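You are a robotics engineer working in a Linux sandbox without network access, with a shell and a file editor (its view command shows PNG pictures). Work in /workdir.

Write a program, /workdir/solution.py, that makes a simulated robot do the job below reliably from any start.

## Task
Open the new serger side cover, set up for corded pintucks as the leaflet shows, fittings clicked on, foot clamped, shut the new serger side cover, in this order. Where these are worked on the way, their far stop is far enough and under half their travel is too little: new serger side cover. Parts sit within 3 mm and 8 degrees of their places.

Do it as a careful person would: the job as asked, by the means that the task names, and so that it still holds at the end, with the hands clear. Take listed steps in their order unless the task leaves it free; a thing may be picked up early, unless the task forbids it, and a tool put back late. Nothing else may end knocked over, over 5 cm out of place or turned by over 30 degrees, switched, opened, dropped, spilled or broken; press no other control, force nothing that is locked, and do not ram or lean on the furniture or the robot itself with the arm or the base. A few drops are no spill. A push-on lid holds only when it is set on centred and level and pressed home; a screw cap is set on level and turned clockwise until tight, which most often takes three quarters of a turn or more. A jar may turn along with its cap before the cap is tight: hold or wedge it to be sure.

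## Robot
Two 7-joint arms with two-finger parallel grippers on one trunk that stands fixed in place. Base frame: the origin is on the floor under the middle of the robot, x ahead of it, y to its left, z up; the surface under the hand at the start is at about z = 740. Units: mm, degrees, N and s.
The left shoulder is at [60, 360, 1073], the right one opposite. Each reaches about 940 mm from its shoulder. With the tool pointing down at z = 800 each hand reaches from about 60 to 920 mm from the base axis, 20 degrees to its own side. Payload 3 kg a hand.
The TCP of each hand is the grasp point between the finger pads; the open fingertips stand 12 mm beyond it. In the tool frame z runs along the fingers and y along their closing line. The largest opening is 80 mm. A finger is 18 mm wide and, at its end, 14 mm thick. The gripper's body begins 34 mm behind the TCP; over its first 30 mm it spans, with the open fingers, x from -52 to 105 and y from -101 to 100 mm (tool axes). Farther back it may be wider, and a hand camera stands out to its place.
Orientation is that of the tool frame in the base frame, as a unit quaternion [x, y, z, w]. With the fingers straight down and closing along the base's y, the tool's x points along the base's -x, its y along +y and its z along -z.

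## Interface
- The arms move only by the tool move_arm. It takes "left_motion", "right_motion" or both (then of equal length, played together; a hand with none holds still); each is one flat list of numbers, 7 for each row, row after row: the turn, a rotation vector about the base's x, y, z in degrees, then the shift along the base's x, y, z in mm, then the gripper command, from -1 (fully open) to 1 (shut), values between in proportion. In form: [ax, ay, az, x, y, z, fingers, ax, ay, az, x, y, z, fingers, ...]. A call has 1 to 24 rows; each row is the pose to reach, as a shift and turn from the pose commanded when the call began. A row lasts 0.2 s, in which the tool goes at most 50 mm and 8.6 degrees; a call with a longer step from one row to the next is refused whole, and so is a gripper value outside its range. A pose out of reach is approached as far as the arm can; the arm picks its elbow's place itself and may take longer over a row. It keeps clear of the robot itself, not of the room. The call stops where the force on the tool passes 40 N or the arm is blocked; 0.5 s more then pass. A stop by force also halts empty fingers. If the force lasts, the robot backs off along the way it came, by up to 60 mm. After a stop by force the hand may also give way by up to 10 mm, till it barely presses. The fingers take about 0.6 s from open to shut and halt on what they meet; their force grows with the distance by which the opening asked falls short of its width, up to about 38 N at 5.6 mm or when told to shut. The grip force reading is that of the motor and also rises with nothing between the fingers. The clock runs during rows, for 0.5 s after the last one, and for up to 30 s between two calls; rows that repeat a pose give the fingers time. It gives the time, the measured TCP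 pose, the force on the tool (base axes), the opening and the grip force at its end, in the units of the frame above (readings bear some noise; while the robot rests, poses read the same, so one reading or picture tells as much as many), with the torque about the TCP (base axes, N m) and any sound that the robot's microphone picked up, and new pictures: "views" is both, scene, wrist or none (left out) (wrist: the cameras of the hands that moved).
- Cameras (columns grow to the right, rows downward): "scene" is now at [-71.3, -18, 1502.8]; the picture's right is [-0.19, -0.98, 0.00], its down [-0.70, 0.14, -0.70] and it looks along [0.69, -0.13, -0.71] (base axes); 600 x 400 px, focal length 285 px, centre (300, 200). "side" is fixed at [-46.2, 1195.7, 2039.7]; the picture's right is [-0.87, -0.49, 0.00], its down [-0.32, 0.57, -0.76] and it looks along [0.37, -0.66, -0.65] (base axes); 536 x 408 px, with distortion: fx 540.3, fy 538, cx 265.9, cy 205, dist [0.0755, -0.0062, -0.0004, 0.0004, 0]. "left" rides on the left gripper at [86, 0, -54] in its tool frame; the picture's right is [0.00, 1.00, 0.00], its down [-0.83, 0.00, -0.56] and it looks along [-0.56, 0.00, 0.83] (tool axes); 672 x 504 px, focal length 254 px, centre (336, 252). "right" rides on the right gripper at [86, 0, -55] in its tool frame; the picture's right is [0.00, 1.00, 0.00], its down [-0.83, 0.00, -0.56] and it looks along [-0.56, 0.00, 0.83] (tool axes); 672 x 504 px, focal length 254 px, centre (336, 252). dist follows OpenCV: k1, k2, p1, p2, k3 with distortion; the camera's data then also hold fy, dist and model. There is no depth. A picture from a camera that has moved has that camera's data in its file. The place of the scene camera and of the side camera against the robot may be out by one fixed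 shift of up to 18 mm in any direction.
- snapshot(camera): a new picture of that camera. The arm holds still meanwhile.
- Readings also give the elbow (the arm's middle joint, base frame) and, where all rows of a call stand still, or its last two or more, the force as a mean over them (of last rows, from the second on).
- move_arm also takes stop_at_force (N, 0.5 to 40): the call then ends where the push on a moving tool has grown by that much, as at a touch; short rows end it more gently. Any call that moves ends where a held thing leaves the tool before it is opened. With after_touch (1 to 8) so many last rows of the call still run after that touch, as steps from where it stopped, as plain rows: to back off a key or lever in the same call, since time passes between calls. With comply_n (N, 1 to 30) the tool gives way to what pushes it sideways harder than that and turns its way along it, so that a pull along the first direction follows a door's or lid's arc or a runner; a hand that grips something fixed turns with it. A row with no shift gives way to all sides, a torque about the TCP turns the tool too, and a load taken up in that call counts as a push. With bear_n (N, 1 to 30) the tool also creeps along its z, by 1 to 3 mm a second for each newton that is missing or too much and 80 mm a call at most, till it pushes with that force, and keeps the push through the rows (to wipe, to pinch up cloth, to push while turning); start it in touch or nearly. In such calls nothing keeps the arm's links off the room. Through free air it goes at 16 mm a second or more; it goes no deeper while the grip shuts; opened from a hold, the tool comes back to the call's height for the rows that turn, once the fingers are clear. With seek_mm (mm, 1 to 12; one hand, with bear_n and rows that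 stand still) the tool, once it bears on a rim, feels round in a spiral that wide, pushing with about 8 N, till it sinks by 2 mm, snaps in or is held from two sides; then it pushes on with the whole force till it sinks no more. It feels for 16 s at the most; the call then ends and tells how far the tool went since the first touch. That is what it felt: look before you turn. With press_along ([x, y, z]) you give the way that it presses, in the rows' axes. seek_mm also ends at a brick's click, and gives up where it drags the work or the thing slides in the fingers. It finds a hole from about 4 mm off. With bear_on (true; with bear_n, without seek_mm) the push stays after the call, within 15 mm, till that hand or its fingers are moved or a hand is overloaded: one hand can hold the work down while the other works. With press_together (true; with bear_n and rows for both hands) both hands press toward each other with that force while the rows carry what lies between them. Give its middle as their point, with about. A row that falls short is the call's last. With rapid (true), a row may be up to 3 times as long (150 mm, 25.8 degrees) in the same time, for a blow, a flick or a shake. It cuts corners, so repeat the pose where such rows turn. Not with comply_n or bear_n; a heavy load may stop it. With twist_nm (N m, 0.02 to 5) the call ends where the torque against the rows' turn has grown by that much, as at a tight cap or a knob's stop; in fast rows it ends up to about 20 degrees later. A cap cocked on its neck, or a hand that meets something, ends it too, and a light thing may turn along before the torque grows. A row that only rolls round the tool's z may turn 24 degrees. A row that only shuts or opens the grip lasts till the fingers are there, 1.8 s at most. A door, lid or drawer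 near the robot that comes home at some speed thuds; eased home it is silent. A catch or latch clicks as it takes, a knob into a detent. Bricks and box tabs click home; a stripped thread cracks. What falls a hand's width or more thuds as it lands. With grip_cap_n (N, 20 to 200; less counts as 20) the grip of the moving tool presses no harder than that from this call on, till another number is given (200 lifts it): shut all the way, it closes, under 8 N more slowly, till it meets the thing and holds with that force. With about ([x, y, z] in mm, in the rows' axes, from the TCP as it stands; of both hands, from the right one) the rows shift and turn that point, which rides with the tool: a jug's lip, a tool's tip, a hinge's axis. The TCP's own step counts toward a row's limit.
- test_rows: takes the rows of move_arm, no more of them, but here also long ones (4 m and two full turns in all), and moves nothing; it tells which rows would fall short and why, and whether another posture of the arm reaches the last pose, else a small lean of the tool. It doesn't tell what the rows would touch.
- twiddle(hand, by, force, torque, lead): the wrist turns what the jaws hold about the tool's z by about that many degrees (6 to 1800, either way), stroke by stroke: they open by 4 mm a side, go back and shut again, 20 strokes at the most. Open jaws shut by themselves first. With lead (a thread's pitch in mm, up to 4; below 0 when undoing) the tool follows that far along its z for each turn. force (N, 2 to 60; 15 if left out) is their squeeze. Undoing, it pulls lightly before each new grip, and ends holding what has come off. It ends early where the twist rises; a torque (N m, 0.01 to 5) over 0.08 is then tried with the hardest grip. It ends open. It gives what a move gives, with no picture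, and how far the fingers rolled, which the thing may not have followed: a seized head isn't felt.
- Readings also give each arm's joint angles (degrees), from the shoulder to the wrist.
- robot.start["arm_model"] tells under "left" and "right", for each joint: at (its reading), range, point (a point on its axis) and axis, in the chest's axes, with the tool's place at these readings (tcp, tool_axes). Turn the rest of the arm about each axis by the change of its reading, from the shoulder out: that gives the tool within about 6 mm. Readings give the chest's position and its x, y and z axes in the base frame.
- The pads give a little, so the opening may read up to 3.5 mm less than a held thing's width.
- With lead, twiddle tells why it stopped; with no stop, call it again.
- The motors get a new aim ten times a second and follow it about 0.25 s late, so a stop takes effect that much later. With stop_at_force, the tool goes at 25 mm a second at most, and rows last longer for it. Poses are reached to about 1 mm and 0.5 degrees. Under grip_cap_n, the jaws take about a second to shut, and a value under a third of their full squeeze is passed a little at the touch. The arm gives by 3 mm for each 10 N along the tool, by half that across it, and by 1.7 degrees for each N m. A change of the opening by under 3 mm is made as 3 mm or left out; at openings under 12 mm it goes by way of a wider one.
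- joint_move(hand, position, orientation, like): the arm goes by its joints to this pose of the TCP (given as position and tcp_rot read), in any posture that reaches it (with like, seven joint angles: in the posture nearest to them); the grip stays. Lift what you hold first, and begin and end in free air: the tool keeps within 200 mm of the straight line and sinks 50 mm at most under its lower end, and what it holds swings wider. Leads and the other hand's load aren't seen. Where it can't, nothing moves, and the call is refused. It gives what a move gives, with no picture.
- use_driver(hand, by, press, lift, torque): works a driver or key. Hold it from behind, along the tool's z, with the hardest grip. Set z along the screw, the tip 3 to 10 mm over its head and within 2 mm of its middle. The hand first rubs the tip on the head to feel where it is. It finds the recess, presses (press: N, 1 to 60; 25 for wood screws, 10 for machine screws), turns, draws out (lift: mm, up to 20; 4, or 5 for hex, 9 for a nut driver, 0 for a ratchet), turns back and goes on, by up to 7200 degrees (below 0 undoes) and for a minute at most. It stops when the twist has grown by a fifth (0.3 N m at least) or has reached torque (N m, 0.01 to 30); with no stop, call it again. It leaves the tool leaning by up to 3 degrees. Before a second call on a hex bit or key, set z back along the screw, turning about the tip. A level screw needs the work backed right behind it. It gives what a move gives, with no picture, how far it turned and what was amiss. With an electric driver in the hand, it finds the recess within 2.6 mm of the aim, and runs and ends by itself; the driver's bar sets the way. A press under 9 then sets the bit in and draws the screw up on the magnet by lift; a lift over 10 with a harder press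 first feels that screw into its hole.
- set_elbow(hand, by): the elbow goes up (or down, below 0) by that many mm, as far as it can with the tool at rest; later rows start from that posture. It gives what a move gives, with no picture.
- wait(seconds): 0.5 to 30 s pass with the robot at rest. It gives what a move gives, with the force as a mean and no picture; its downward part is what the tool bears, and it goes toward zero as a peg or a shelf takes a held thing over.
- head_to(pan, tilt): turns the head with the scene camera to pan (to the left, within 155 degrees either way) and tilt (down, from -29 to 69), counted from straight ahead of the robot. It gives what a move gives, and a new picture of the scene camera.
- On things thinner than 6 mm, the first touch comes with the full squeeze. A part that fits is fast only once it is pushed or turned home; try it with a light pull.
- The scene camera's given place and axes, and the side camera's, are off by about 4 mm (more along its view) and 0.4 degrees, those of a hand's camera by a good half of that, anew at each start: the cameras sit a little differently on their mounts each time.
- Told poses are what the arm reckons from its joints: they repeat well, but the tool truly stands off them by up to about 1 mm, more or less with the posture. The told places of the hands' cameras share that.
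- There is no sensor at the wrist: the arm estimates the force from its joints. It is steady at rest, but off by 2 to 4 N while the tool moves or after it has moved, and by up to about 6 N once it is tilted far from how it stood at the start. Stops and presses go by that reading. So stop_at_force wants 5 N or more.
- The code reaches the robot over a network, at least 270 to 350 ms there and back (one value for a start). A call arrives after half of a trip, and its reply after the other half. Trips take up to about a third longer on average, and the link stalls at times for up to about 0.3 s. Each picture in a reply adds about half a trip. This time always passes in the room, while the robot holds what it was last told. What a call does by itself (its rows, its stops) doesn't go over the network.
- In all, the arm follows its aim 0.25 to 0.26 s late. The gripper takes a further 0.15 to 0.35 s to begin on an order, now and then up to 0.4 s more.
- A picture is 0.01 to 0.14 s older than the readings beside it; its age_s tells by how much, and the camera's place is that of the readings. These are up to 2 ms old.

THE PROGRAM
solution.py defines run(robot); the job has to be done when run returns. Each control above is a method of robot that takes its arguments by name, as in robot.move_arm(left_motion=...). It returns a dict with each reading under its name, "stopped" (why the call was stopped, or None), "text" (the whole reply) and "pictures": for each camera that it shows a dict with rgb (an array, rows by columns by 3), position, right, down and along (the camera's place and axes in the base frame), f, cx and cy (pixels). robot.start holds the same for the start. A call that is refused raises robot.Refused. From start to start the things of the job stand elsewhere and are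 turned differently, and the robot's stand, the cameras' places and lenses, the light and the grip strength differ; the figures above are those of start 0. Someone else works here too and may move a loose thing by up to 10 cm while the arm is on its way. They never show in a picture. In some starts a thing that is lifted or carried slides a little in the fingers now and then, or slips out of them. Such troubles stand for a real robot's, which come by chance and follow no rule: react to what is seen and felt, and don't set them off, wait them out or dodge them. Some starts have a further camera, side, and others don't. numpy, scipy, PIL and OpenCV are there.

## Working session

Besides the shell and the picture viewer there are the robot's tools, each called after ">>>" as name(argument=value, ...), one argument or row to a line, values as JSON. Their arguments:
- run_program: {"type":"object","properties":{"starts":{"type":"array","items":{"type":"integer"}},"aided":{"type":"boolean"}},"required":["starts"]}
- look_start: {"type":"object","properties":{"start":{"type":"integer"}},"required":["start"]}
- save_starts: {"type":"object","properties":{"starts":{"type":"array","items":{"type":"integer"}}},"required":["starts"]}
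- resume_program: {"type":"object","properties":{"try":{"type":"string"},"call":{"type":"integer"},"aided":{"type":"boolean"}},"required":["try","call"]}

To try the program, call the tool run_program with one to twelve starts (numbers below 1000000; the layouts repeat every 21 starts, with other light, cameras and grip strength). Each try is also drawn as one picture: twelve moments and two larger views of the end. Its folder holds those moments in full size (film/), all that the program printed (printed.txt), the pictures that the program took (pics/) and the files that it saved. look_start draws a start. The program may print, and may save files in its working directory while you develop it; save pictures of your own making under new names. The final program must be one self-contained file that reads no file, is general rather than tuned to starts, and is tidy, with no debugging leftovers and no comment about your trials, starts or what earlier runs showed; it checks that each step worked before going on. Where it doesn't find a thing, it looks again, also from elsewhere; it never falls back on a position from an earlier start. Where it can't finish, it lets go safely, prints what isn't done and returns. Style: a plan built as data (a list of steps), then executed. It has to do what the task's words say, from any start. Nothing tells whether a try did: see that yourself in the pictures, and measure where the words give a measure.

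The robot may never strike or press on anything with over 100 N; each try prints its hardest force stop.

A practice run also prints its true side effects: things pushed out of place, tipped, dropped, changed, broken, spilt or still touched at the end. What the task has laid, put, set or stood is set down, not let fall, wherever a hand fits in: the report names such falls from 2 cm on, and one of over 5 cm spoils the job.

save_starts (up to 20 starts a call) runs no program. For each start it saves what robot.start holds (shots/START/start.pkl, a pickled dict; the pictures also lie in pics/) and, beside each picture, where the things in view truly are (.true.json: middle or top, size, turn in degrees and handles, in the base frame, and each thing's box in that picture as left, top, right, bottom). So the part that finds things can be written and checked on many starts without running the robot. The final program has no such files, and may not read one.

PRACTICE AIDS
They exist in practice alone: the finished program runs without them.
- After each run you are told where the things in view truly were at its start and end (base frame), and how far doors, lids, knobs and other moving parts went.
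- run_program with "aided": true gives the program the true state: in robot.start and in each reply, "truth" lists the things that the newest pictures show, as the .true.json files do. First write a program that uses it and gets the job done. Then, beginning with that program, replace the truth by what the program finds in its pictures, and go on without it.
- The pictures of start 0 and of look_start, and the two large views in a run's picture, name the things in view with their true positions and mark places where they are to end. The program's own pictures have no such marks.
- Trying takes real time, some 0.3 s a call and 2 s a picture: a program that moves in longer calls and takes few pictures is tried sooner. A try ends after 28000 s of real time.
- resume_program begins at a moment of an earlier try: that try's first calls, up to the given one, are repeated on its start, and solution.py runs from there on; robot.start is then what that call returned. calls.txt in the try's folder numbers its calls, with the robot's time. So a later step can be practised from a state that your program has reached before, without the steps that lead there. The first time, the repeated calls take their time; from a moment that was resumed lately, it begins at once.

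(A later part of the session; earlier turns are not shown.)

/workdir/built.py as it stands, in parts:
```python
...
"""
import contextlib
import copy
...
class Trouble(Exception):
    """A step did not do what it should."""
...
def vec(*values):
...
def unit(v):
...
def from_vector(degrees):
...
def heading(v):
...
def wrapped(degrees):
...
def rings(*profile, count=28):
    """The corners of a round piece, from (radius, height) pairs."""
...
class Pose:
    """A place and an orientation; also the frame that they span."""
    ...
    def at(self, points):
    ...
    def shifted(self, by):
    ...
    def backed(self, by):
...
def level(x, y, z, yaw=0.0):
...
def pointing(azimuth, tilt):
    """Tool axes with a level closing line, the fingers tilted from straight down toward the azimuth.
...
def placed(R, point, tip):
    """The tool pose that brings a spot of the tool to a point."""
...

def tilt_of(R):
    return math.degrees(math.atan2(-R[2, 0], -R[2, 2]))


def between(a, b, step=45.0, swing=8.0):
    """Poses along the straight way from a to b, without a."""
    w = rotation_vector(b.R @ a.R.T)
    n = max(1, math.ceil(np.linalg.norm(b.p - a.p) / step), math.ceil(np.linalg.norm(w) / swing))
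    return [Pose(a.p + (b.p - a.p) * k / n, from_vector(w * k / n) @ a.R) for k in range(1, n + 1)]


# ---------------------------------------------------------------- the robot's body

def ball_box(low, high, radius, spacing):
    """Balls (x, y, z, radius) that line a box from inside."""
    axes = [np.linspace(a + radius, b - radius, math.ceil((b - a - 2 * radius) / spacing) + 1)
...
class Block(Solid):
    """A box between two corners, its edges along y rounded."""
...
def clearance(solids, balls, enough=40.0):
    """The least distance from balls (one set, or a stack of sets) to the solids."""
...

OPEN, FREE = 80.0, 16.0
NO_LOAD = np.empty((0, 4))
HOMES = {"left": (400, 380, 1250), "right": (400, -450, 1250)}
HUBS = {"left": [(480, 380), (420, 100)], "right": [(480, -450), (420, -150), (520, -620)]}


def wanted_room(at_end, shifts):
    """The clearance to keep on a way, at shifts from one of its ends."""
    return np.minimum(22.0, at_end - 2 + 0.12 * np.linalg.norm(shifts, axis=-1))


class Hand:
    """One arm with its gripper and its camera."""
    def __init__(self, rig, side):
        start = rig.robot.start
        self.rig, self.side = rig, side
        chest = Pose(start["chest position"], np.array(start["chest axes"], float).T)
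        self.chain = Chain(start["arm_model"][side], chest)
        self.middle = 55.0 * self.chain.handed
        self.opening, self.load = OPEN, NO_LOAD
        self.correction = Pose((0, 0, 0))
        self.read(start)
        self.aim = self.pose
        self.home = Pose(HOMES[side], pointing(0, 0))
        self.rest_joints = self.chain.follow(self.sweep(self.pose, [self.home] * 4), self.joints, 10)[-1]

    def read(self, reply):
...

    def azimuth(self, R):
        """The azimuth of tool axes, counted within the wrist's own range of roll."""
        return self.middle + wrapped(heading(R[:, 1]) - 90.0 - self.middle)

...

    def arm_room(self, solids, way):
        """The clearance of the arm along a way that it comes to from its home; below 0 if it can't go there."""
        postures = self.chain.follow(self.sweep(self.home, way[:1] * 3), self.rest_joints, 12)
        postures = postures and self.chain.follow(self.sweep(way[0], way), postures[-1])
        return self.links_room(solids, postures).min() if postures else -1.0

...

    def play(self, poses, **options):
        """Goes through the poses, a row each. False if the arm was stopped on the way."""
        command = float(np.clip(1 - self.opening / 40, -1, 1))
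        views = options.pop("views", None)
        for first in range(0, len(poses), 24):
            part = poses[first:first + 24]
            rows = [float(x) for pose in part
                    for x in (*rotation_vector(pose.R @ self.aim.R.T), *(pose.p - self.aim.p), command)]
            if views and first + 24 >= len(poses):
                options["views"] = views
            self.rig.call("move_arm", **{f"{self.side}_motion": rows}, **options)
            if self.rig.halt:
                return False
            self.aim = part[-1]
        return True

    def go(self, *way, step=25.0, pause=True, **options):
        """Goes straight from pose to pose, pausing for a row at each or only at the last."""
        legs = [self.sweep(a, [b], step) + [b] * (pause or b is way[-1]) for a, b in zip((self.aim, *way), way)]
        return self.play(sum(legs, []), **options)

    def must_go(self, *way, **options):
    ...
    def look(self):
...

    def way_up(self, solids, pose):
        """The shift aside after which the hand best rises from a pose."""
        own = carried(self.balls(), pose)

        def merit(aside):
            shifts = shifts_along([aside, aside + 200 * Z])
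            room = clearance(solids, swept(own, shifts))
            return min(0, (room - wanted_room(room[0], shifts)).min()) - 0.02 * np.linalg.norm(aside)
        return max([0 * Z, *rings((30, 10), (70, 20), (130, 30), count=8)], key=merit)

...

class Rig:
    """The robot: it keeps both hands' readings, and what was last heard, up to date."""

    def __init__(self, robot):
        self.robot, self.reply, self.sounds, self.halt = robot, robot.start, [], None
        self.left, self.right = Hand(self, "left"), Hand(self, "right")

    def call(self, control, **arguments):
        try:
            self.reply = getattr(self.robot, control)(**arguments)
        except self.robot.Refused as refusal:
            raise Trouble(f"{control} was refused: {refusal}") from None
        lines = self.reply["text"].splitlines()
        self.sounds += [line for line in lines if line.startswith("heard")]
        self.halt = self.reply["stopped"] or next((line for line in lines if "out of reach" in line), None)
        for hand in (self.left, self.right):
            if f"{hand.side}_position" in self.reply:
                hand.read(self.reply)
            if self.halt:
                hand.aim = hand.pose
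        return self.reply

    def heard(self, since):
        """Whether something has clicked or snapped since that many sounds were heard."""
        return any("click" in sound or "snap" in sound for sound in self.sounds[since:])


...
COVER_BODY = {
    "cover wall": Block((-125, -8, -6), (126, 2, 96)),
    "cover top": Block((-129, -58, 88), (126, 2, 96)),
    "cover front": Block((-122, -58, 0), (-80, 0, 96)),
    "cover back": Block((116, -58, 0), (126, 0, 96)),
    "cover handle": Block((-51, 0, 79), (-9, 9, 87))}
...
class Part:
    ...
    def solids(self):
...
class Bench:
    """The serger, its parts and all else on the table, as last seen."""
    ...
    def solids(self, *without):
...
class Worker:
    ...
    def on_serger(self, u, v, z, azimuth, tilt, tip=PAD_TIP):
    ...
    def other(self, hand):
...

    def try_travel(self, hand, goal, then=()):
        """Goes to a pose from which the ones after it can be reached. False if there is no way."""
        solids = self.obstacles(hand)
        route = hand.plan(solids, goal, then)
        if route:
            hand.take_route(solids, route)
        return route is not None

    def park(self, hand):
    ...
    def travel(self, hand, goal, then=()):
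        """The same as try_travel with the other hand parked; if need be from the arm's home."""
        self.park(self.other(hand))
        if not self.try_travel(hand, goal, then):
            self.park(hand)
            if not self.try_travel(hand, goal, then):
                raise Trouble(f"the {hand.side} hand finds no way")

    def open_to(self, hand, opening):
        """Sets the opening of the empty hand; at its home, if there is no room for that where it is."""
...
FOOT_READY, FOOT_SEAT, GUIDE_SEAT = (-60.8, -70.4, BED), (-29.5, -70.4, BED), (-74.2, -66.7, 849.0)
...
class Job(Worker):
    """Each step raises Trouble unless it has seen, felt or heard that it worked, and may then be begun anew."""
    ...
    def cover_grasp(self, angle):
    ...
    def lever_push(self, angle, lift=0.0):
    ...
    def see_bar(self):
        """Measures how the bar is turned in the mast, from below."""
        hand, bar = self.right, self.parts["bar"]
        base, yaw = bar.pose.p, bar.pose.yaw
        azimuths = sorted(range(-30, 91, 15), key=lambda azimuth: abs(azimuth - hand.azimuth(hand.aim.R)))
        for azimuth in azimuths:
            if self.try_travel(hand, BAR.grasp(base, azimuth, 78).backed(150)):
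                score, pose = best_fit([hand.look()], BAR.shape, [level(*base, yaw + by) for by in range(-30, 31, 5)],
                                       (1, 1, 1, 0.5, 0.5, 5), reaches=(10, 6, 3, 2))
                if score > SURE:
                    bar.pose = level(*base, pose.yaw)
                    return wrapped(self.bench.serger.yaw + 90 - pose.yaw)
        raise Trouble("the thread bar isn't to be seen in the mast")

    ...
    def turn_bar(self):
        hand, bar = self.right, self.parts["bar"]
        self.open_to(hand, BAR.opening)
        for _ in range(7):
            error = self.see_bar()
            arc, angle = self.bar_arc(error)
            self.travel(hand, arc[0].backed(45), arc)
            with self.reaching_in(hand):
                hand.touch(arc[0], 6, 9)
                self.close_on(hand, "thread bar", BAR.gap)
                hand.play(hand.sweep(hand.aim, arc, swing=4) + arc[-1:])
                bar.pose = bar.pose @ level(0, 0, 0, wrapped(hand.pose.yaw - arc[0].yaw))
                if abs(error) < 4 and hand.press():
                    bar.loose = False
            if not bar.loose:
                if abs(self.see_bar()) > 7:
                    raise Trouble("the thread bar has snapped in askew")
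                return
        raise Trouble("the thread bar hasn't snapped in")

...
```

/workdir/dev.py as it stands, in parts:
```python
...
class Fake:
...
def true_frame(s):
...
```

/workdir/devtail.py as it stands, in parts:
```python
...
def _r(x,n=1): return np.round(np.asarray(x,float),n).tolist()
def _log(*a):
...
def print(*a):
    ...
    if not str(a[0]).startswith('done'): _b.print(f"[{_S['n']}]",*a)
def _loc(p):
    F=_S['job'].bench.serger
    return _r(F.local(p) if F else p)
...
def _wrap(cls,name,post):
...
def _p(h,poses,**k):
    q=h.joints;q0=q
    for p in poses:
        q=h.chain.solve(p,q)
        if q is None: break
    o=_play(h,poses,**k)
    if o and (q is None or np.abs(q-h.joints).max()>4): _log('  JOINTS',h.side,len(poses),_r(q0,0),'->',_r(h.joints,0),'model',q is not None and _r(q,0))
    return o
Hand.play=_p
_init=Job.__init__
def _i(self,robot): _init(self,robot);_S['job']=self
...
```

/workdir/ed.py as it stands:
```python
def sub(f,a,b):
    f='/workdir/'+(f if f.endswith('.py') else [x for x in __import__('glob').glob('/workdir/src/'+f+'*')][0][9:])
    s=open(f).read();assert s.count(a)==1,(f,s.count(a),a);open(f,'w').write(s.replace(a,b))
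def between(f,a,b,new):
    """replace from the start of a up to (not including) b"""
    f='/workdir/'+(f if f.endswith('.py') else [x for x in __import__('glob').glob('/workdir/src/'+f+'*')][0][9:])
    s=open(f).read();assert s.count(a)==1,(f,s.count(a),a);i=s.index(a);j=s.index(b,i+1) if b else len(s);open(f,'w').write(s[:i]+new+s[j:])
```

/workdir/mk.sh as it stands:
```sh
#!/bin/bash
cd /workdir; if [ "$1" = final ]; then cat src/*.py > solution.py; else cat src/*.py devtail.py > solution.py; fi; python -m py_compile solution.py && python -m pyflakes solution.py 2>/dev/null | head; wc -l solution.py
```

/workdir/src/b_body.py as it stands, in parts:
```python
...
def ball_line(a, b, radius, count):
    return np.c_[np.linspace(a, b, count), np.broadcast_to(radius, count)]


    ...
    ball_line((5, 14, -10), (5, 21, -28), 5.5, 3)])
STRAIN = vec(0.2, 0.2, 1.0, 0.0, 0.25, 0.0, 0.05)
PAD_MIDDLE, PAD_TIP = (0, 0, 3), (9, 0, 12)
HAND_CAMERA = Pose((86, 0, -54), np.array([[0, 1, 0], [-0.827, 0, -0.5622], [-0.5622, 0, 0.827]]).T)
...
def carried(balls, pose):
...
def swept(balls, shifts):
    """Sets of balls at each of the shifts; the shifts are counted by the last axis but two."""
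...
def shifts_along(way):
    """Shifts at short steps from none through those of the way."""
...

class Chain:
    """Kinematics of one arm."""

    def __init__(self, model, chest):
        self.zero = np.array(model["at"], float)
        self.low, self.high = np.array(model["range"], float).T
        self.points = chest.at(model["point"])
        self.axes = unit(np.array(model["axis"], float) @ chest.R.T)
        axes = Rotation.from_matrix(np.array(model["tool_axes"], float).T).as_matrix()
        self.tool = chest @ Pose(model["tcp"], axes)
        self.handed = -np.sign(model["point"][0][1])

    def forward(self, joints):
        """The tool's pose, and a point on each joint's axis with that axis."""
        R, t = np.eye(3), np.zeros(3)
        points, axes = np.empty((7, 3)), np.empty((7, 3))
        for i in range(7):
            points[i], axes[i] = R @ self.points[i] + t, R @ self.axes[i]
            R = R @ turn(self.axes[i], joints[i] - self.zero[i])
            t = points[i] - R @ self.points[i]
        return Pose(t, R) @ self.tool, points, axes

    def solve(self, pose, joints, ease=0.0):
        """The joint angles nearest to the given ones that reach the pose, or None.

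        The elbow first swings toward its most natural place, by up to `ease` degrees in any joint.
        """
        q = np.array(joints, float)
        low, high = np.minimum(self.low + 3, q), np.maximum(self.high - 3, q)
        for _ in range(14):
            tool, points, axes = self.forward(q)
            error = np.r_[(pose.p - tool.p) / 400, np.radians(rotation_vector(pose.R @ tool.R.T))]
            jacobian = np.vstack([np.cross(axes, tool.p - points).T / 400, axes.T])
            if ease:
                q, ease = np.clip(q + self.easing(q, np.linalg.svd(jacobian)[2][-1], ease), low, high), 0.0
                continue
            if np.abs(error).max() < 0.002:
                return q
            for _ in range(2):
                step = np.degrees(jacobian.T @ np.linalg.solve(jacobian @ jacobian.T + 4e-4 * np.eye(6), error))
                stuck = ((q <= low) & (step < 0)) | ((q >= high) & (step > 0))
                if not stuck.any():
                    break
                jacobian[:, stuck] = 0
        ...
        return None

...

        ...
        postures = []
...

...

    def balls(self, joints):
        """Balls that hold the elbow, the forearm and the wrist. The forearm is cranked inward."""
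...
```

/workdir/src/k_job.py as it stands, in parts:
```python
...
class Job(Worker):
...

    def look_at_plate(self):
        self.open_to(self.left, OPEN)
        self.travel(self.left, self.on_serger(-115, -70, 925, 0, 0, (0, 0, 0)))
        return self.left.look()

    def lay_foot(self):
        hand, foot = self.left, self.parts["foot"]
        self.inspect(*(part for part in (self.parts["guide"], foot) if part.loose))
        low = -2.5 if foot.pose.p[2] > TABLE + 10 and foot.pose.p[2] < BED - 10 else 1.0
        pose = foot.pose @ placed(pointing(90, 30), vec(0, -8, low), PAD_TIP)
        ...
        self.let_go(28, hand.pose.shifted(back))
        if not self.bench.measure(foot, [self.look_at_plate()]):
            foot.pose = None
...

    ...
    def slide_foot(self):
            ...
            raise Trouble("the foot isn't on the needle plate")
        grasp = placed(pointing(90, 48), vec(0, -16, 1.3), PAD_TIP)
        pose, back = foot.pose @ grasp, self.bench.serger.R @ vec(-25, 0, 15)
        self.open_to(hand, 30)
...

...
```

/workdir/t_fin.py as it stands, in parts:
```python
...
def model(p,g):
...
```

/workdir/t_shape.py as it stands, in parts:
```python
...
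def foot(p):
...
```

```bash
cd /workdir && python - <<'E'
from ed import *
sub('b_body','STRAIN = vec(0.2, 0.2, 1.0, 0.0, 0.25, 0.0, 0.05)\n','')
between('b_body','class Chain:',None,'''class Chain:
    """Kinematics of one arm. Postures are rows of seven joint angles, and come in stacks."""

    STRAIN = vec(0.3, 0.2, 1.5, 0.0, 0.2, 0.0, 0.05)
    SEEDS = np.random.default_rng(0).uniform((-30, 0, -50, 80, -150, 0, -200), (70, 50, 50, 150, 150, 90, 110), (70, 7))

    def __init__(self, model, chest):
        self.zero = np.array(model["at"], float)
        self.low, self.high = np.array(model["range"], float).T
        self.points = chest.at(model["point"])
        self.axes = unit(np.array(model["axis"], float) @ chest.R.T)
        self.crosses = np.cross(np.eye(3), self.axes[:, None])
        axes = Rotation.from_matrix(np.array(model["tool_axes"], float).T).as_matrix()
        self.tool = chest @ Pose(model["tcp"], axes)
        self.handed = -np.sign(model["point"][0][1])

    def forward(self, postures):
        """The tool's places and axes, and a point on each joint's axis with that axis."""
        angles = np.radians(postures - self.zero)[..., None, None]
        turns = np.eye(3) + np.sin(angles) * self.crosses + (1 - np.cos(angles)) * (self.crosses @ self.crosses)
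        R, t = np.eye(3), np.zeros(3)
        points, axes = np.empty((2, *np.shape(postures), 3))
        for i in range(7):
            points[..., i, :], axes[..., i, :] = R @ self.points[i] + t, R @ self.axes[i]
            R = R @ turns[..., i, :, :]
            t = points[..., i, :] - R @ self.points[i]
        return R @ self.tool.p + t, R @ self.tool.R, points, axes

    def poses(self, postures):
        return [Pose(p, R) for p, R in zip(*self.forward(postures)[:2])]

    def solve(self, pose, postures, rounds=8):
        """The postures nearest to the given ones that reach a pose, and which of them do."""
        low, high = np.minimum(self.low + 3, postures), np.maximum(self.high - 3, postures)
        for _ in range(rounds):
            p, R, points, axes = self.forward(postures)
            twist = Rotation.from_matrix(pose.R @ R.swapaxes(1, 2)).as_rotvec()
            error = np.c_[(pose.p - p) / 400, twist][..., None]
            there = np.abs(error).max((1, 2)) < 0.002
            if there.all():
                break
            slopes = np.concatenate([np.cross(axes, p[:, None] - points) / 400, axes], -1)
            for _ in range(2):
                step = np.degrees(slopes @ np.linalg.solve(slopes.swapaxes(1, 2) @ slopes + 4e-4 * np.eye(6), error))[..., 0]
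                slopes[((postures <= low) & (step < 0)) | ((postures >= high) & (step > 0))] = 0
            postures = np.clip(postures + step / np.maximum(np.abs(step).max(1, keepdims=True) / 25, 1), low, high)
        return postures, there

    def follow(self, poses, postures):
        """The rows of postures in which the arm goes through the poses, from those postures that it can."""
        rows = np.reshape(postures, (-1, 1, 7))
        for pose in poses:
            if len(rows):
                postures, there = self.solve(pose, rows[:, -1])
                smooth = np.abs(postures - rows[:, -1]).max(1) < 20
                rows = np.concatenate([rows, postures[:, None]], 1)[there & smooth]
        return rows[:, 1:]

    def reaching(self, pose):
        """Postures of all kinds that reach a pose."""
        postures, there = self.solve(pose, self.SEEDS, 22)
        return postures[there & (np.abs(postures[:, 2]) < 110)]

    def strain(self, postures):
        """How unnatural postures are; it rises steeply near the joints' limits."""
        shares = (2 * postures - self.low - self.high) / (self.high - self.low)
        return (self.STRAIN * shares ** 2 + 0.7 * shares ** 16).sum(-1)

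    def spare(self, pose):
        """How much farther the arm could stretch."""
        to_shoulder = self.points[0] - pose.backed(207).p
        along = to_shoulder @ pose.R[:, 2]
        return 712 - math.hypot(along, math.sqrt(to_shoulder @ to_shoulder - along ** 2) - 88)

    def balls(self, postures):
        """Balls that hold the elbow, the forearm and the wrist. The forearm is cranked inward."""
        _, _, points, axes = self.forward(postures)
        elbow, wrist, inward = points[..., 3, :], points[..., 5, :], axes[..., 5, :] * self.handed
        back = axes[..., 4, :] * np.sign(np.sum(axes[..., 4, :] * (elbow - wrist), -1, keepdims=True))
        lines = [(wrist, wrist + 78 * inward, 54, 3),
                 (wrist + 80 * inward + 50 * back, wrist + 50 * inward + 190 * back, 48, 4),
                 (wrist + 230 * back, wrist + 330 * back, 62, 3),
                 (elbow - 50 * axes[..., 3, :], elbow + 50 * axes[..., 3, :], 66, 2)]
        return np.concatenate([ball_line(*line) for line in lines], -2)
''')
sub('b_body','''    return np.c_[np.linspace(a, b, count), np.broadcast_to(radius, count)]
''','''    centres = np.linspace(a, b, count, axis=-2)
    return np.concatenate([centres, np.broadcast_to(radius, centres.shape[:-1])[..., None]], -1)
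''')
between('d_hand','OPEN, FREE','def wanted_room','''OPEN, FREE = 80.0, 16.0
NO_LOAD = np.empty((0, 4))
HOMES = {"left": (400, 380, 1250), "right": (400, -450, 1250)}
HEAD = Block((-250, -130, 0), (20, 100, 1650))
Step = collections.namedtuple("Step", "pose posture free")


''')
sub('a_math','import contextlib','import collections\nimport contextlib')
sub('d_hand','''        self.rest_joints = self.chain.follow(self.sweep(self.pose, [self.home] * 4), self.joints, 10)[-1]
''','''        self.rest = min(self.chain.reaching(self.home), key=self.chain.strain)
''')
between('d_hand','''    def azimuth(''','''    def balls(''','')
sub('a_math','''def tilt_of(R):
    return math.degrees(math.atan2(-R[2, 0], -R[2, 2]))


''','')
sub('a_math','''    return [Pose(a.p + (b.p - a.p) * k / n, from_vector(w * k / n) @ a.R) for k in range(1, n + 1)]
''','''    return [Pose(a.p + (b.p - a.p) * k / n, from_vector(w * k / n) @ a.R) for k in range(1, n + 1)]


def sweep(way, step=20.0, swing=6.0):
    """The same along a way from pose to pose, with its start."""
    return [way[0], *(pose for a, b in zip(way, way[1:]) for pose in between(a, b, step, swing))]
''')
between('d_hand','''    def arm_room(''','''    def play(''','''    def hand_room(self, solids, poses):
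        own = self.balls()
        return clearance(solids, [carried(own, pose) for pose in poses])

    def links_room(self, solids, postures):
        return clearance([*solids, HEAD], self.chain.balls(postures)) - 4

    def postures_for(self, solids, way, postures=None):
        """Postures in which the arm can begin a way, the best first: (merit, clearance on the way, posture)."""
        rows = self.chain.follow(sweep(way), self.chain.reaching(way[0]) if postures is None else postures)
        if not len(rows):
            return []
        rooms = self.links_room(solids, rows).min(1)
        merits = np.minimum(rooms, 12) / 16 + np.minimum(rooms, 30) / 150 - self.chain.strain(rows).max(1)
        return [(merits[k], rooms[k], rows[k, 0]) for k in np.argsort(-merits) if rooms[k] > 1]

    def arm_room(self, solids, way):
        """The clearance of the arm along a way, in its best posture."""
        return next((room for _, room, _ in self.postures_for(solids, way)), -1.0)

''')
sub('d_hand','''self.sweep(a, [b], step) + [b]''','''between(a, b, step) + [b]''')
between('d_hand','''    def way_up(''','''class Rig:''','''    def steps_along(self, solids, poses, posture, least):
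        """Steps through a row of poses, as far as the arm gets with at least these clearances."""
        steps = []
        for pose, room, need in zip(poses, self.hand_room(solids, poses), np.broadcast_to(least, len(poses))):
            rows = self.chain.follow([pose], posture)
            if room < need or not len(rows) or len(steps) > 2 and self.links_room(solids, rows[0, 0]) < 1:
                break
            posture = rows[0, 0]
            steps.append(Step(pose, posture, room > FREE))
        return steps

    def exits(self, solids, pose, posture):
        """Rows of steps from a pose up into free air, straight or first aside; the roomiest first."""
        own = carried(self.balls(), pose)
        here = clearance(solids, own)

        def merit(aside):
            shifts = shifts_along([aside, aside + 180 * Z])
            lack = (wanted_room(here, shifts) - clearance(solids, swept(own, shifts))).max()
            return -max(lack, 0) - 0.02 * np.linalg.norm(aside)
        for aside in sorted([0 * Z, *rings((30, 10), (70, 20), (130, 30), count=8)], key=merit, reverse=True)[:8]:
            turning = pose.shifted(aside)
            poses = sweep([pose, turning, turning.shifted(max(1330 - turning.p[2], 0) * Z)])
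            least = np.minimum(wanted_room(here, np.array([other.p for other in poses]) - pose.p), 5)
            steps = self.steps_along(solids, poses, posture, least)
            if any(step.free for step in steps):
                yield steps

    def swing(self, solids, start, end):
        """Steps by which the joints go evenly from one posture to another, well clear of everything; or None."""
        postures = np.linspace(start, end, int(np.abs(end - start).max() / 2) + 2)
        links = self.links_room(solids, postures)
        if links.min() < min(FREE, links[0] - 1, links[-1] - 1):
            return None
        poses = self.chain.poses(postures)
        for some in (poses[1:-1:5], poses[1:-1]):
            if some and self.hand_room(solids, some).min() < FREE:
                return None
        return [Step(pose, posture, True) for pose, posture in zip(poses[1:-1], postures[1:-1])]

    def link(self, solids, out, back):
        """The lowest route that leaves by one exit and comes in by another, if need be by way of the home."""
        def last_under(steps, height):
            free = [k for k, step in enumerate(steps) if step.free]
            return max([k for k in free if steps[k].pose.p[2] < height] or free[:1])
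        pairs = sorted({(last_under(out, height), last_under(back, height)) for height in range(860, 1400, 50)})
        for stops, (a, b) in itertools.product(([], [self.rest]), pairs):
            postures, middle = [out[a].posture, *stops, back[b].posture], []
            for start, end in zip(postures, postures[1:]):
                steps = self.swing(solids, start, end)
                if steps is None:
                    break
                middle += steps
            else:
                return out[:a + 1] + middle + back[b::-1]
        return None

    def plan(self, solids, goal, then=()):
        """The steps of a route to the goal, in a posture in which the poses after it can be reached; or None."""
        ends = self.hand_room(solids, [self.aim, goal])
        choices = self.postures_for(solids, [goal, *then]) if ends[1] > 2 else []
        if not choices:
            return None
        poses = sweep([self.aim, goal])
        places = np.array([pose.p for pose in poses])
        wanted = np.minimum(wanted_room(ends[0], places - self.aim.p), wanted_room(ends[1], places - goal.p))
        straight = self.steps_along(solids, poses, self.joints, wanted - 1)
        if len(straight) == len(poses) and any(
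                merit > choices[0][0] - 0.15 for merit, *_ in self.postures_for(solids, [goal, *then], straight[-1].posture)):
            return straight
        tried, outs = [], list(itertools.islice(self.exits(solids, self.aim, self.joints), 3))
        for _, _, posture in choices:
            if len(tried) < 3 and all(np.abs(posture - other).max() > 30 for other in tried):
                tried.append(posture)
                for back in itertools.islice(self.exits(solids, goal, posture), 3):
                    route = next(filter(None, (self.link(solids, out, back) for out in outs)), None)
                    if route:
                        return route
        return straight if len(straight) == len(poses) and self.postures_for(solids, [goal, *then], straight[-1].posture) else None

    def take_route(self, solids, route):
        """Goes by its joints where it is in free air, so that the elbow is under control; elsewhere by slow rows."""
        for free, stretch in itertools.groupby(route[1:], key=lambda step: step.free):
            steps = list(stretch)
            if not free:
                self.must_go(*(step.pose for step in steps), step=12, pause=False)
            while free and steps:
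                near = np.cumprod([np.abs(step.posture - self.joints).max() < 60 for step in steps]).sum()
                k = next((k for k in range(near - 1, 0, -2) if self.swing(solids, self.joints, steps[k].posture) is not None), 0)
                self.rig.call("joint_move", hand=self.side, position=steps[k].pose.p.tolist(), like=steps[k].posture.tolist(),
                              orientation=Rotation.from_matrix(steps[k].pose.R).as_quat().tolist())
                if self.rig.halt:
                    raise Trouble(f"the {self.side} hand was stopped: {self.rig.halt}")
                self.aim, steps = steps[k].pose, steps[k + 1:]
        self.aim = self.pose


''')
sub('j_work','''        """The same as try_travel with the other hand parked; if need be from the arm's home."""
        self.park(self.other(hand))
        if not self.try_travel(hand, goal, then):
            self.park(hand)
            if not self.try_travel(hand, goal, then):
                raise Trouble(f"the {hand.side} hand finds no way")
''','''        self.park(self.other(hand))
        if not self.try_travel(hand, goal, then):
            raise Trouble(f"the {hand.side} hand finds no way")
''')
sub('k_job','''hand.play(hand.sweep(hand.aim, arc, swing=4) + arc[-1:])''','''hand.play(sweep([hand.aim, *arc], swing=4) + arc[-1:])''')
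sub('k_job','''key=lambda azimuth: abs(azimuth - hand.azimuth(hand.aim.R)))''','''key=lambda azimuth: abs(wrapped(azimuth + 180 - hand.aim.yaw)))''')
s=open('devtail.py').read()
s=s.replace("def _loc(p):","""def tilt_of(R): return math.degrees(math.atan2(-R[2, 0], -R[2, 2]))
Hand.azimuth=lambda self,R: self.middle + wrapped(heading(R[:, 1]) - 90.0 - self.middle)
def _loc(p):""")
s=s.replace("""    q=h.joints;q0=q
    for p in poses:
        q=h.chain.solve(p,q)
        if q is None: break
""","""    q0=h.joints;q=h.chain.follow(poses,q0);q=q[0,-1] if len(q) else None
""")
s=s.replace("_init=Job.__init__","""_wrap(Hand,'take_route',lambda h,o,t,s,r:np.abs(h.joints-r[-1].posture).max()>4 and _log('  ROUTE END',h.side,_r(h.joints,0),'planned',_r(r[-1].posture,0)))
_init=Job.__init__""")
open('devtail.py','w').write(s)
open('dev.py','a').write('''def tilt_of(R): return math.degrees(math.atan2(-R[2, 0], -R[2, 2]))
Hand.azimuth=lambda self,R: self.middle + wrapped(heading(R[:, 1]) - 90.0 - self.middle)
''')
E
cat > t_ik.py <<'E'
from t_run import *
import time
rig=Rig(Fake(0));h=rig.left
print(np.round(h.rest),np.round(rig.right.rest));t0=time.time()
for p in ((400,360,780),(480,360,780),(480,300,780),(540,351,772),(650,200,780),(450,0,880),(350,0,880)):
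    L=[]
    for az,t in ((0,0),(0,30),(-32,30),(20,48),(-80,20),(110,-78)):
        g=Pose(vec(*p),pointing(az,t));Q=h.postures_for([],[g.shifted(40*Z),g])
        L.append(f'{len(Q):2d}:'+' '.join(f'{x:4.0f}' for x in Q[0][2]) if Q else '-'*37)
    print(p,'|'.join(L))
print((time.time()-t0)/42)
E
export OMP_NUM_THREADS=1; python t_ik.py; cat t_choose.py
```

```text
[ -4. -38.   0. 128.   0.  90.  -4.] [-10. -36.  -4. 127.  -2.  90. -13.]
(400, 360, 780) 45:  -1    2    1  166   -0   12    0|35:  93   26  -73  161  145   21 -117|40:   5    3   -2  160  126   18 -153|13:   6    2   -1  167 -150   39 -187|59:   1    3   -1  162   60   23 -137|39: -27   25   -5  151   78   81    4
(480, 360, 780) 54:   1   10   -1  152    1   17   -0|34:  72   28  -58  148  136   17 -111|53:   6   12   -2  148  116   16 -141|33:   9   11   -6  153 -149   33 -190|44:  -3   11    2  149   51   25 -129|39: -25   29   -1  140   82   80   11
(480, 300, 780) 55:   8   11   -0  151    0   18    8|44:  83   32  -58  146  137   14 -101|43:  19   13   -6  146  126   13 -143|31:  30   12  -16  152 -137   33 -192|60:   6   11    2  149   56   22 -125|39: -17   28   -0  143   91   78    9
(540, 351, 772) 56:   0   18    1  141   -0   21    1|45:  43   26  -32  134  139    8 -121|55:   6   19   -1  138  109   14 -134|43:  21   19  -17  142 -147   28 -188|47:  -2   19    2  139   47   27 -123|39: -22   34    1  131   85   78   15
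(650, 200, 780) 56:  14   32    1  113   -1   34   16|66:  36   34  -14  128   31  -10   -6|55:  -8   34   17  129  -24  -10   -3|64:  71   54  -45  129   32  -17   35|54:   7   31    7  117   33   28  -97|40:  -6   40    6  117  101   68   23
(450, 0, 880) 54:  37   10    5  131   -1   40   44|47:  60    7  -18  139  -59   21   97|53:  25    9    9  141  -71    2   72|-------------------------------------|56:  35    7    8  140   33   20  -67|38:  22   11   11  147  137   59   14
(350, 0, 880) 51:  44   -0    7  144    0   36   51| 7:  71   -2  -18  149  -63   27  108|51:  52    8   18  141  106  -21  -74|-------------------------------------|53:  43   -3   11  153   39   15  -62|38:  36    1    6  161  149   62    9
0.015184924716041201
from t_fit import *
import time,built
def bench_of(s):
    b=Bench();b.serger=true_frame(s);n={'holder':0,'cone':0}
    f=f'v/bench_{s}.pkl'
    if os.path.exists(f): o=pickle.load(open(f,'rb'));b.clutter,b.bare=o.clutter,o.bare;T=[(k,p.pose) for k,p in o.parts.items() if 'cone' in k]
    else:
        b.bare=np.full(grid(*REACH,10).shape[:2],100.);b.bare[:int((b.serger.p[0]-165-REACH[0][0])/10)+3]=0;T=None
    for k,p in truth(s):
        if k=='holder': n[k]+=1;k=f'holder {n[k]}'
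        if k=='cone': n[k]+=1;k=('orange','yellow','blue')[n[k]-1]+' cone'
        b.parts[k].pose=p
        if k=='stand': b.parts['bar'].pose=p.shifted(10*Z)
    for k,p in T or []: b.parts[k].pose=p
    return b
H=('holder 1','holder 2','holder 3')
JOBS=[(H,1,DECK),(H,0,DECK),(H,2,DECK),(('yellow cone',),1,DECK+4),(('orange cone',),0,DECK+4),(('blue cone',),2,DECK+4),(('reel',),3,DECK),(('cap',),3,DECK+36),(('bar',),None,None)]
if __name__=='__main__':
  for s in map(int,sys.argv[1:]):
    rig=Rig(Fake(s));b=bench_of(s);b.cover=55;line=[];t0=time.time()
    for names,pin,h in JOBS:
      for rep in range(5):
        parts=[b.parts[n] for n in names if b.parts[n].loose]
        tgt=b.seat(pin,h) if h else Spot(b.serger@level(*MAST,MAST_TOP-35),('mast',),47)
        try: part,legs=Chooser(b,(rig.right,rig.left)).next_move(parts,tgt)
        except Trouble as t: line.append(f'!!{names[0][:3]}{pin}');part=parts[0];legs=[]
        if legs: line.append(f"{'ASIDE-'*(part not in parts)}{part.name[:3]}{pin if h else ''}:"+'+'.join(f"{a.hand.side[0].upper()}{tilt_of(a.pose.R):.0f}({a.score:.0f}{'s'*(len(a.loaded)>1)},{c.score:.0f}){'^%d'%c.spot.short if c.spot.short else ''}" for a,c in legs).replace('(12,12)',''))
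        if part in parts: part.pose,part.loose=tgt.pose,False;break
        part.pose=legs[-1][1].spot.pose
    print(s,' '.join(line),f'{time.time()-t0:.0f}s',flush=True)
```

```bash
cd /workdir && python - <<'E'
from ed import *
sub('b_body','''uniform((-30, 0, -50, 80, -150, 0, -200), (70, 50, 50, 150, 150, 90, 110), (70, 7))''','''uniform((-40, 0, -70, 80, -160, 0, -205), (100, 60, 70, 150, 160, 90, 115), (120, 7))''')
E
export OMP_NUM_THREADS=1; python - <<'E'
from t_run import *
rig=Rig(Fake(0))
seen=set()
for s in range(21):
    F=true_frame(s)
    if tuple(F.p) in seen: continue
    seen.add(tuple(F.p))
    b=Bench();b.serger=F;b.cover=55;S=b.solids()
    g=placed(pointing(90, 48), vec(0, -16, 1.3), PAD_TIP)
    way=[(F@level(*FOOT_READY,-90)@g).shifted(F.R@vec(-25,0,15)),F@level(*FOOT_READY,-90)@g,F@level(*FOOT_SEAT,-90)@g]
    L=[]
    for h in (rig.left,rig.right):
        Q=h.postures_for(S,way)
        L.append(f'{len(Q):2d} {Q[0][0]:.2f} {Q[0][1]:.0f}:'+' '.join(f'{x:4.0f}' for x in Q[0][2]) if Q else '-'*37)
    print(s,F.p[:2],' | '.join(L))
E
grep -l "joint" runs/0*/printed.txt | head
```

```text
0 [518.  70.] ------------------------------------- | 43 0.32 34:  80   12  -39  139 -141   17 -198
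2 [568. 120.]  9 -0.66 36: -29   93   88  135 -136  117  116 | 39 0.36 27:  79   24  -39  124 -139    9 -195
3 [468. 120.] ------------------------------------- | 36 -0.00 36: -36   65   83  150 -133   74  109
4 [468.  20.] ------------------------------------- | 44 0.30 36:  36   -0    4  153 -141   24 -203
6 [518. -30.] ------------------------------------- | 43 0.13 36:  20    2   10  150 -158   21 -194
9 [518. 170.] ------------------------------------- | 33 0.12 36: -27   66   79  137 -132   71  106
13 [618. 170.] 23 0.08 17:  82   46  -36  107  132  -30  -60 | 63 0.64 28:  75   37  -24  126   40  -24   -2
17 [618. -30.] 37 0.27 30:  76   39  -26  102  -50   41  115 | 63 0.20 36: -64   70   78  144 -141   51   87
19 [418. -30.] ------------------------------------- | 12 0.33 36:  24  -11   16  165 -146   24 -195
runs/003_start0/printed.txt
runs/006_start0/printed.txt
runs/030_start0/printed.txt
```

```bash
cd /workdir && cat > t_fixed.py <<'E'
from t_run import *
job=Job(Fake(0));b=job.bench
seen=set()
def best(h,way,gap,*without):
    S=b.solids(*without);h.gap=h.opening=gap
    Q=h.postures_for(S,way);r=h.hand_room(b.solids('bed','cover top','table',*without),way).min()
    return f'{Q[0][0]:5.2f}/{Q[0][1]:2.0f}/{r:2.0f}' if Q else '     --    '
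for s in range(21):
    F=true_frame(s)
    if tuple(F.p) in seen: continue
    seen.add(tuple(F.p));b.serger=F;b.cover=0;L=[];l,r=job.left,job.right
    for t in (14,22,30):
        g=F@level(*FOOT_READY,-90)@placed(pointing(90,t),vec(0,-8,-2.5),PAD_TIP)
        L.append(f'lay{t} '+best(l,[g.shifted(F.R@vec(-15,0,20)),g],28))
    arc=[job.cover_grasp(a) for a in np.linspace(-5,58,10)]
    L.append('cov '+best(l,[arc[0].backed(45),*arc,arc[-1].backed(45)],56,*COVER_BODY))
    b.cover=55
    L.append('lev '+best(l,[job.lever_push(0,12).shifted(35*F.R[:,1]),job.lever_push(0),job.lever_push(60)],0,'lever'))
    for t in (12,20,28):
        g=F@level(*GUIDE_SEAT,-90)@placed(pointing(90,t),vec(4,-2.5,6.4),PAD_TIP)
        L.append(f'gui{t} '+best(l,[g.shifted(25*Z),g],16))
    L.append('R '+best(r,[g.shifted(25*Z),g],16))
    print(s,F.p[:2],' '.join(L))
E
export OMP_NUM_THREADS=1; python t_fixed.py
```

```text
0 [518.  70.] lay14  0.87/36/-12 lay22  0.79/36/-6 lay30  0.60/32/ 3 cov  0.80/36/-2 lev  0.82/36/ 3 gui12  0.88/36/-9 gui20  0.81/36/-2 gui28  0.65/36/ 8 R  0.80/36/ 8
2 [568. 120.] lay14  0.89/36/-12 lay22  0.83/36/-6 lay30  0.68/36/ 3 cov  0.82/36/-2 lev  0.85/36/ 3 gui12  0.89/36/-9 gui20  0.85/36/-2 gui28  0.72/36/ 8 R  0.86/36/ 8
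3 [468. 120.] lay14  0.86/36/-12 lay22  0.70/36/-6 lay30  0.28/32/ 3 cov  0.81/36/-2 lev  0.71/36/ 3 gui12  0.87/36/-9 gui20  0.75/36/-2 gui28  0.43/35/ 8 R  0.77/36/ 8
4 [468.  20.] lay14  0.84/36/-12 lay22  0.73/35/-6 lay30  0.41/19/ 3 cov  0.75/36/-2 lev  0.75/36/ 3 gui12  0.85/36/-9 gui20  0.76/36/-2 gui28  0.51/25/ 8 R  0.78/36/ 8
6 [518. -30.] lay14  0.85/36/-12 lay22  0.78/36/-6 lay30  0.61/36/ 3 cov  0.73/36/-2 lev  0.77/36/ 3 gui12  0.85/36/-9 gui20  0.80/36/-2 gui28  0.69/33/ 8 R  0.84/36/ 8
9 [518. 170.] lay14  0.89/36/-12 lay22  0.78/36/-6 lay30  0.43/36/ 3 cov  0.84/36/-2 lev  0.85/36/ 3 gui12  0.90/36/-9 gui20  0.82/36/-2 gui28  0.54/36/ 8 R  0.84/36/ 8
13 [618. 170.] lay14  0.90/36/-12 lay22  0.87/36/-6 lay30  0.75/36/ 3 cov  0.83/36/-2 lev  0.86/36/ 3 gui12  0.90/36/-9 gui20  0.88/36/-2 gui28  0.78/36/ 8 R  0.88/36/ 8
17 [618. -30.] lay14  0.86/36/-12 lay22  0.83/36/-6 lay30  0.78/36/ 3 cov  0.77/36/-2 lev  0.80/36/ 3 gui12  0.86/36/-9 gui20  0.84/36/-2 gui28  0.79/36/ 8 R  0.91/36/ 8
19 [418. -30.] lay14  0.79/36/-12 lay22  0.62/28/-6 lay30  0.16/12/ 3 cov  0.64/36/-2 lev  0.62/36/ 3 gui12  0.81/36/-9 gui20  0.67/28/-2 gui28  0.28/26/ 8 R  0.59/36/ 8
```

```bash
cd /workdir && python - <<'E'
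from ed import *
sub('k_job','''    def look_at_plate(self):
        self.open_to(self.left, OPEN)
        self.travel(self.left, self.on_serger(-115, -70, 925, 0, 0, (0, 0, 0)))
        return self.left.look()
''','''    def look_at_plate(self, hand):
        self.open_to(hand, OPEN)
        self.travel(hand, self.on_serger(-115, -70, 925, 0, 0, (0, 0, 0)))
        return hand.look()
''')
s=open('src/k_job.py').read().replace('self.look_at_plate()','self.look_at_plate(hand)');open('src/k_job.py','w').write(s)
sub('k_job','''        hand, foot = self.left, self.parts["foot"]
        seat = self.bench.serger @ level(*FOOT_SEAT, -90)
''','''        foot, seat = self.parts["foot"], self.bench.serger @ level(*FOOT_SEAT, -90)
        grasp = placed(pointing(90, 48), vec(0, -16, 1.3), PAD_TIP)
        hand = self.handiest([foot.pose @ grasp, seat @ grasp])
''')
sub('k_job','''        grasp = placed(pointing(90, 48), vec(0, -16, 1.3), PAD_TIP)
        pose, back''','''        pose, back''')
sub('j_work','''    def try_travel(''','''    def handiest(self, way):
        """The hand whose arm takes a way most easily."""
        return max((self.left, self.right), key=lambda hand: max(
            (merit for merit, *_ in hand.postures_for(self.bench.solids(), way)), default=-np.inf))

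    def try_travel(''')
E
./mk.sh
```

```text
2000 solution.py
```

>>> run_program(
  starts=[0,1],
)

```text
start 0: the program ran to its end; ended at 247 s after 116 calls; force stops 0; side effects: none; picture: runs/031_start0/film.png
truly, at the start (base frame, mm): new serger side cover middle [479.0, 31.0, 809.0], turned to -0.0 degrees (shut 0.0, open 55.0); corded tuck foot middle [593.0, 250.0, 764.0], turned -81.0 degrees; cone holder middle [605.0, -250.0, 762.0], turned -110.0 degrees; serger cone middle [760.0, -444.0, 796.0], turned -95.0 degrees; cone holder middle [587.0, -406.0, 762.0], turned -95.0 degrees; serger cone middle [675.0, -543.0, 796.0], turned -88.0 degrees; cone holder middle [547.0, -521.0, 762.0], turned -95.0 degrees; serger cone middle [663.0, -399.0, 796.0], turned -106.0 degrees; cord reel middle [394.0, -301.0, 758.0], turned -106.0 degrees; pintuck guide middle [605.0, 200.0, 763.0], turned -81.0 degrees; reel cap middle [512.0, -310.0, 746.0], turned -103.0 degrees; thread bar middle [830.0, -279.0, 840.0], turned -177.0 degrees; new serger stitch length dial middle [622.0, -233.0, 962.0], turned to 90.0 degrees (shut 0.0, open 180.0); new serger hem selector middle [571.0, -182.0, 964.0], slid to -0.0 (shut 0.0, open 14.0); new serger presser foot lever middle [491.0, 98.0, 912.0], turned to 0.0 degrees (shut 0.0, open 50.0); new serger speed slider middle [526.0, -50.0, 959.0], slid to 0.0 (shut 0.0, open 20.0)
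truly, at the end (base frame, mm): new serger side cover middle [461.0, 79.0, 806.0], turned to 55.0 degrees (shut 0.0, open 55.0); corded tuck foot middle [496.0, -15.0, 859.0], turned -70.0 degrees; cone holder middle [605.0, -250.0, 762.0], turned -110.0 degrees; serger cone middle [760.0, -444.0, 796.0], turned -95.0 degrees; cone holder middle [587.0, -406.0, 762.0], turned -95.0 degrees; serger cone middle [675.0, -543.0, 796.0], turned -88.0 degrees; cone holder middle [547.0, -521.0, 762.0], turned -95.0 degrees; serger cone middle [663.0, -399.0, 796.0], turned -106.0 degrees; cord reel middle [394.0, -301.0, 758.0], turned -106.0 degrees; pintuck guide middle [373.0, 294.0, 747.0], turned -80.0 degrees; reel cap middle [512.0, -310.0, 746.0], turned -103.0 degrees; thread bar middle [830.0, -279.0, 840.0], turned -177.0 degrees; new serger needle bar middle [515.0, -6.0, 891.0], slid to -0.0 (shut 0.0, open 14.0); new serger looper cover middle [482.0, -58.0, 810.0], turned to 0.0 degrees (shut 0.0, open 80.0); new serger presser bar middle [550.0, 7.0, 898.0], slid to 0.0 (shut 0.0, open 7.0); new serger presser foot lever middle [491.0, 98.0, 912.0], turned to 0.0 degrees (shut 0.0, open 50.0)
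truly, parts that move: new serger side cover turns from 0 (shut) to 55 (open) degrees: -0 at the start, -0 to 55 on the way, 55 at the end; new serger stitch length dial turns from 0 (shut) to 180 (open) degrees: 90 at the start, 90 to 90 on the way, 90 at the end; new serger hem selector slides from 0 (shut) to 14 (open) mm: -0 at the start, -0 to -0 on the way, -0 at the end; new serger presser foot lever turns from 0 (shut) to 50 (open) degrees: 0 at the start, 0 to 0 on the way, 0 at the end; new serger speed slider slides from 0 (shut) to 20 (open) mm: 0 at the start, 0 to 0 on the way, 0 at the end; new serger threading door turns from 0 (shut) to 85 (open) degrees: -0 at the start, -0 to -0 on the way, -0 at the end; new serger needle bar slides from 0 (shut) to 14 (open) mm: -0 at the start, -0 to -0 on the way, -0 at the end; new serger presser bar slides from 0 (shut) to 7 (open) mm: 0 at the start, 0 to 0 on the way, 0 at the end
[115] trouble: slide the foot under the presser bar: the right hand was stopped: stopped in row 9 (right hand): the force on the tool changed by as much as was asked; the commanded pose now lies on the row's line, as far along as the tool got
[116] trouble: slide the foot under the presser bar: the right hand finds no way
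[116] trouble: slide the foot under the presser bar: the right hand finds no way
[116] trouble: slide the foot under the presser bar: the right hand finds no way
[116] trouble: slide the foot under the presser bar: the right hand finds no way
[116] not done: slide the foot under the presser bar; clamp the foot with the lever; click the guide into its pocket; put a cone holder on the middle pin; put a cone holder on the left pin; put a cone holder on the right pin; put the yellow cone on the middle pin; put the orange cone on the left pin; put the blue cone on the right pin; put the cord reel on the front pin; click the cap on over the reel; stand the thread bar in the mast; turn the bar's long arm to the left and click it home; shut the side cover; take the hands clear
calls 116 cpu 51

start 1: the program ran to its end; ended at 235 s after 110 calls; force stops 0; side effects: none; picture: runs/031_start1/film.png
truly, at the start (base frame, mm): new serger side cover middle [479.0, 31.0, 809.0], turned to -0.0 degrees (shut 0.0, open 55.0); corded tuck foot middle [540.0, 351.0, 764.0], turned -122.0 degrees; cone holder middle [505.0, -313.0, 762.0], turned -121.0 degrees; serger cone middle [785.0, -312.0, 796.0], turned -88.0 degrees; cone holder middle [658.0, -373.0, 762.0], turned -93.0 degrees; serger cone middle [746.0, -524.0, 796.0], turned -126.0 degrees; cone holder middle [514.0, -512.0, 762.0], turned -77.0 degrees; serger cone middle [545.0, -224.0, 796.0], turned -102.0 degrees; cord reel middle [395.0, -276.0, 758.0], turned -111.0 degrees; pintuck guide middle [517.0, 305.0, 763.0], turned -122.0 degrees; reel cap middle [590.0, -345.0, 746.0], turned -56.0 degrees; thread bar middle [972.0, -294.0, 840.0], turned -154.0 degrees; new serger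 hem selector middle [571.0, -182.0, 964.0], slid to -0.0 (shut 0.0, open 14.0); new serger stitch length dial middle [622.0, -233.0, 962.0], turned to 90.0 degrees (shut 0.0, open 180.0); new serger presser foot lever middle [491.0, 98.0, 912.0], turned to 0.0 degrees (shut 0.0, open 50.0); new serger speed slider middle [526.0, -50.0, 959.0], slid to 0.0 (shut 0.0, open 20.0)
truly, at the end (base frame, mm): new serger side cover middle [461.0, 79.0, 806.0], turned to 55.0 degrees (shut 0.0, open 55.0); corded tuck foot middle [500.0, -11.0, 859.0], turned -69.0 degrees; cone holder middle [505.0, -313.0, 762.0], turned -121.0 degrees; serger cone middle [785.0, -312.0, 796.0], turned -88.0 degrees; cone holder middle [658.0, -373.0, 762.0], turned -93.0 degrees; serger cone middle [746.0, -524.0, 796.0], turned -126.0 degrees; cone holder middle [514.0, -512.0, 762.0], turned -77.0 degrees; serger cone middle [545.0, -224.0, 796.0], turned -102.0 degrees; cord reel middle [395.0, -276.0, 758.0], turned -111.0 degrees; pintuck guide middle [383.0, 320.0, 747.0], turned -80.0 degrees; reel cap middle [590.0, -345.0, 746.0], turned -56.0 degrees; thread bar middle [972.0, -294.0, 840.0], turned -154.0 degrees; new serger needle bar middle [515.0, -6.0, 891.0], slid to -0.0 (shut 0.0, open 14.0); new serger looper cover middle [482.0, -58.0, 810.0], turned to 0.0 degrees (shut 0.0, open 80.0); new serger presser bar middle [550.0, 7.0, 898.0], slid to 0.0 (shut 0.0, open 7.0); new serger speed slider middle [526.0, -50.0, 959.0], slid to 0.0 (shut 0.0, open 20.0)
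truly, parts that move: new serger side cover turns from 0 (shut) to 55 (open) degrees: -0 at the start, -0 to 55 on the way, 55 at the end; new serger hem selector slides from 0 (shut) to 14 (open) mm: -0 at the start, -0 to -0 on the way, -0 at the end; new serger stitch length dial turns from 0 (shut) to 180 (open) degrees: 90 at the start, 90 to 90 on the way, 90 at the end; new serger presser foot lever turns from 0 (shut) to 50 (open) degrees: 0 at the start, 0 to 0 on the way, 0 at the end; new serger speed slider slides from 0 (shut) to 20 (open) mm: 0 at the start, 0 to 0 on the way, 0 at the end; new serger threading door turns from 0 (shut) to 85 (open) degrees: -0 at the start, -0 to -0 on the way, -0 at the end; new serger needle bar slides from 0 (shut) to 14 (open) mm: -0 at the start, -0 to -0 on the way, -0 at the end; new serger presser bar slides from 0 (shut) to 7 (open) mm: 0 at the start, 0 to 0 on the way, 0 at the end
[109] trouble: slide the foot under the presser bar: the right hand was stopped: stopped in row 5 (right hand): the force on the tool changed by as much as was asked; the commanded pose now lies on the row's line, as far along as the tool got
[110] trouble: slide the foot under the presser bar: the right hand finds no way
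[110] trouble: slide the foot under the presser bar: the right hand finds no way
[110] trouble: slide the foot under the presser bar: the right hand finds no way
[110] trouble: slide the foot under the presser bar: the right hand finds no way
[110] not done: slide the foot under the presser bar; clamp the foot with the lever; click the guide into its pocket; put a cone holder on the middle pin; put a cone holder on the left pin; put a cone holder on the right pin; put the yellow cone on the middle pin; put the orange cone on the left pin; put the blue cone on the right pin; put the cord reel on the front pin; click the cap on over the reel; stand the thread bar in the mast; turn the bar's long arm to the left and click it home; shut the side cover; take the hands clear
calls 110 cpu 51
```

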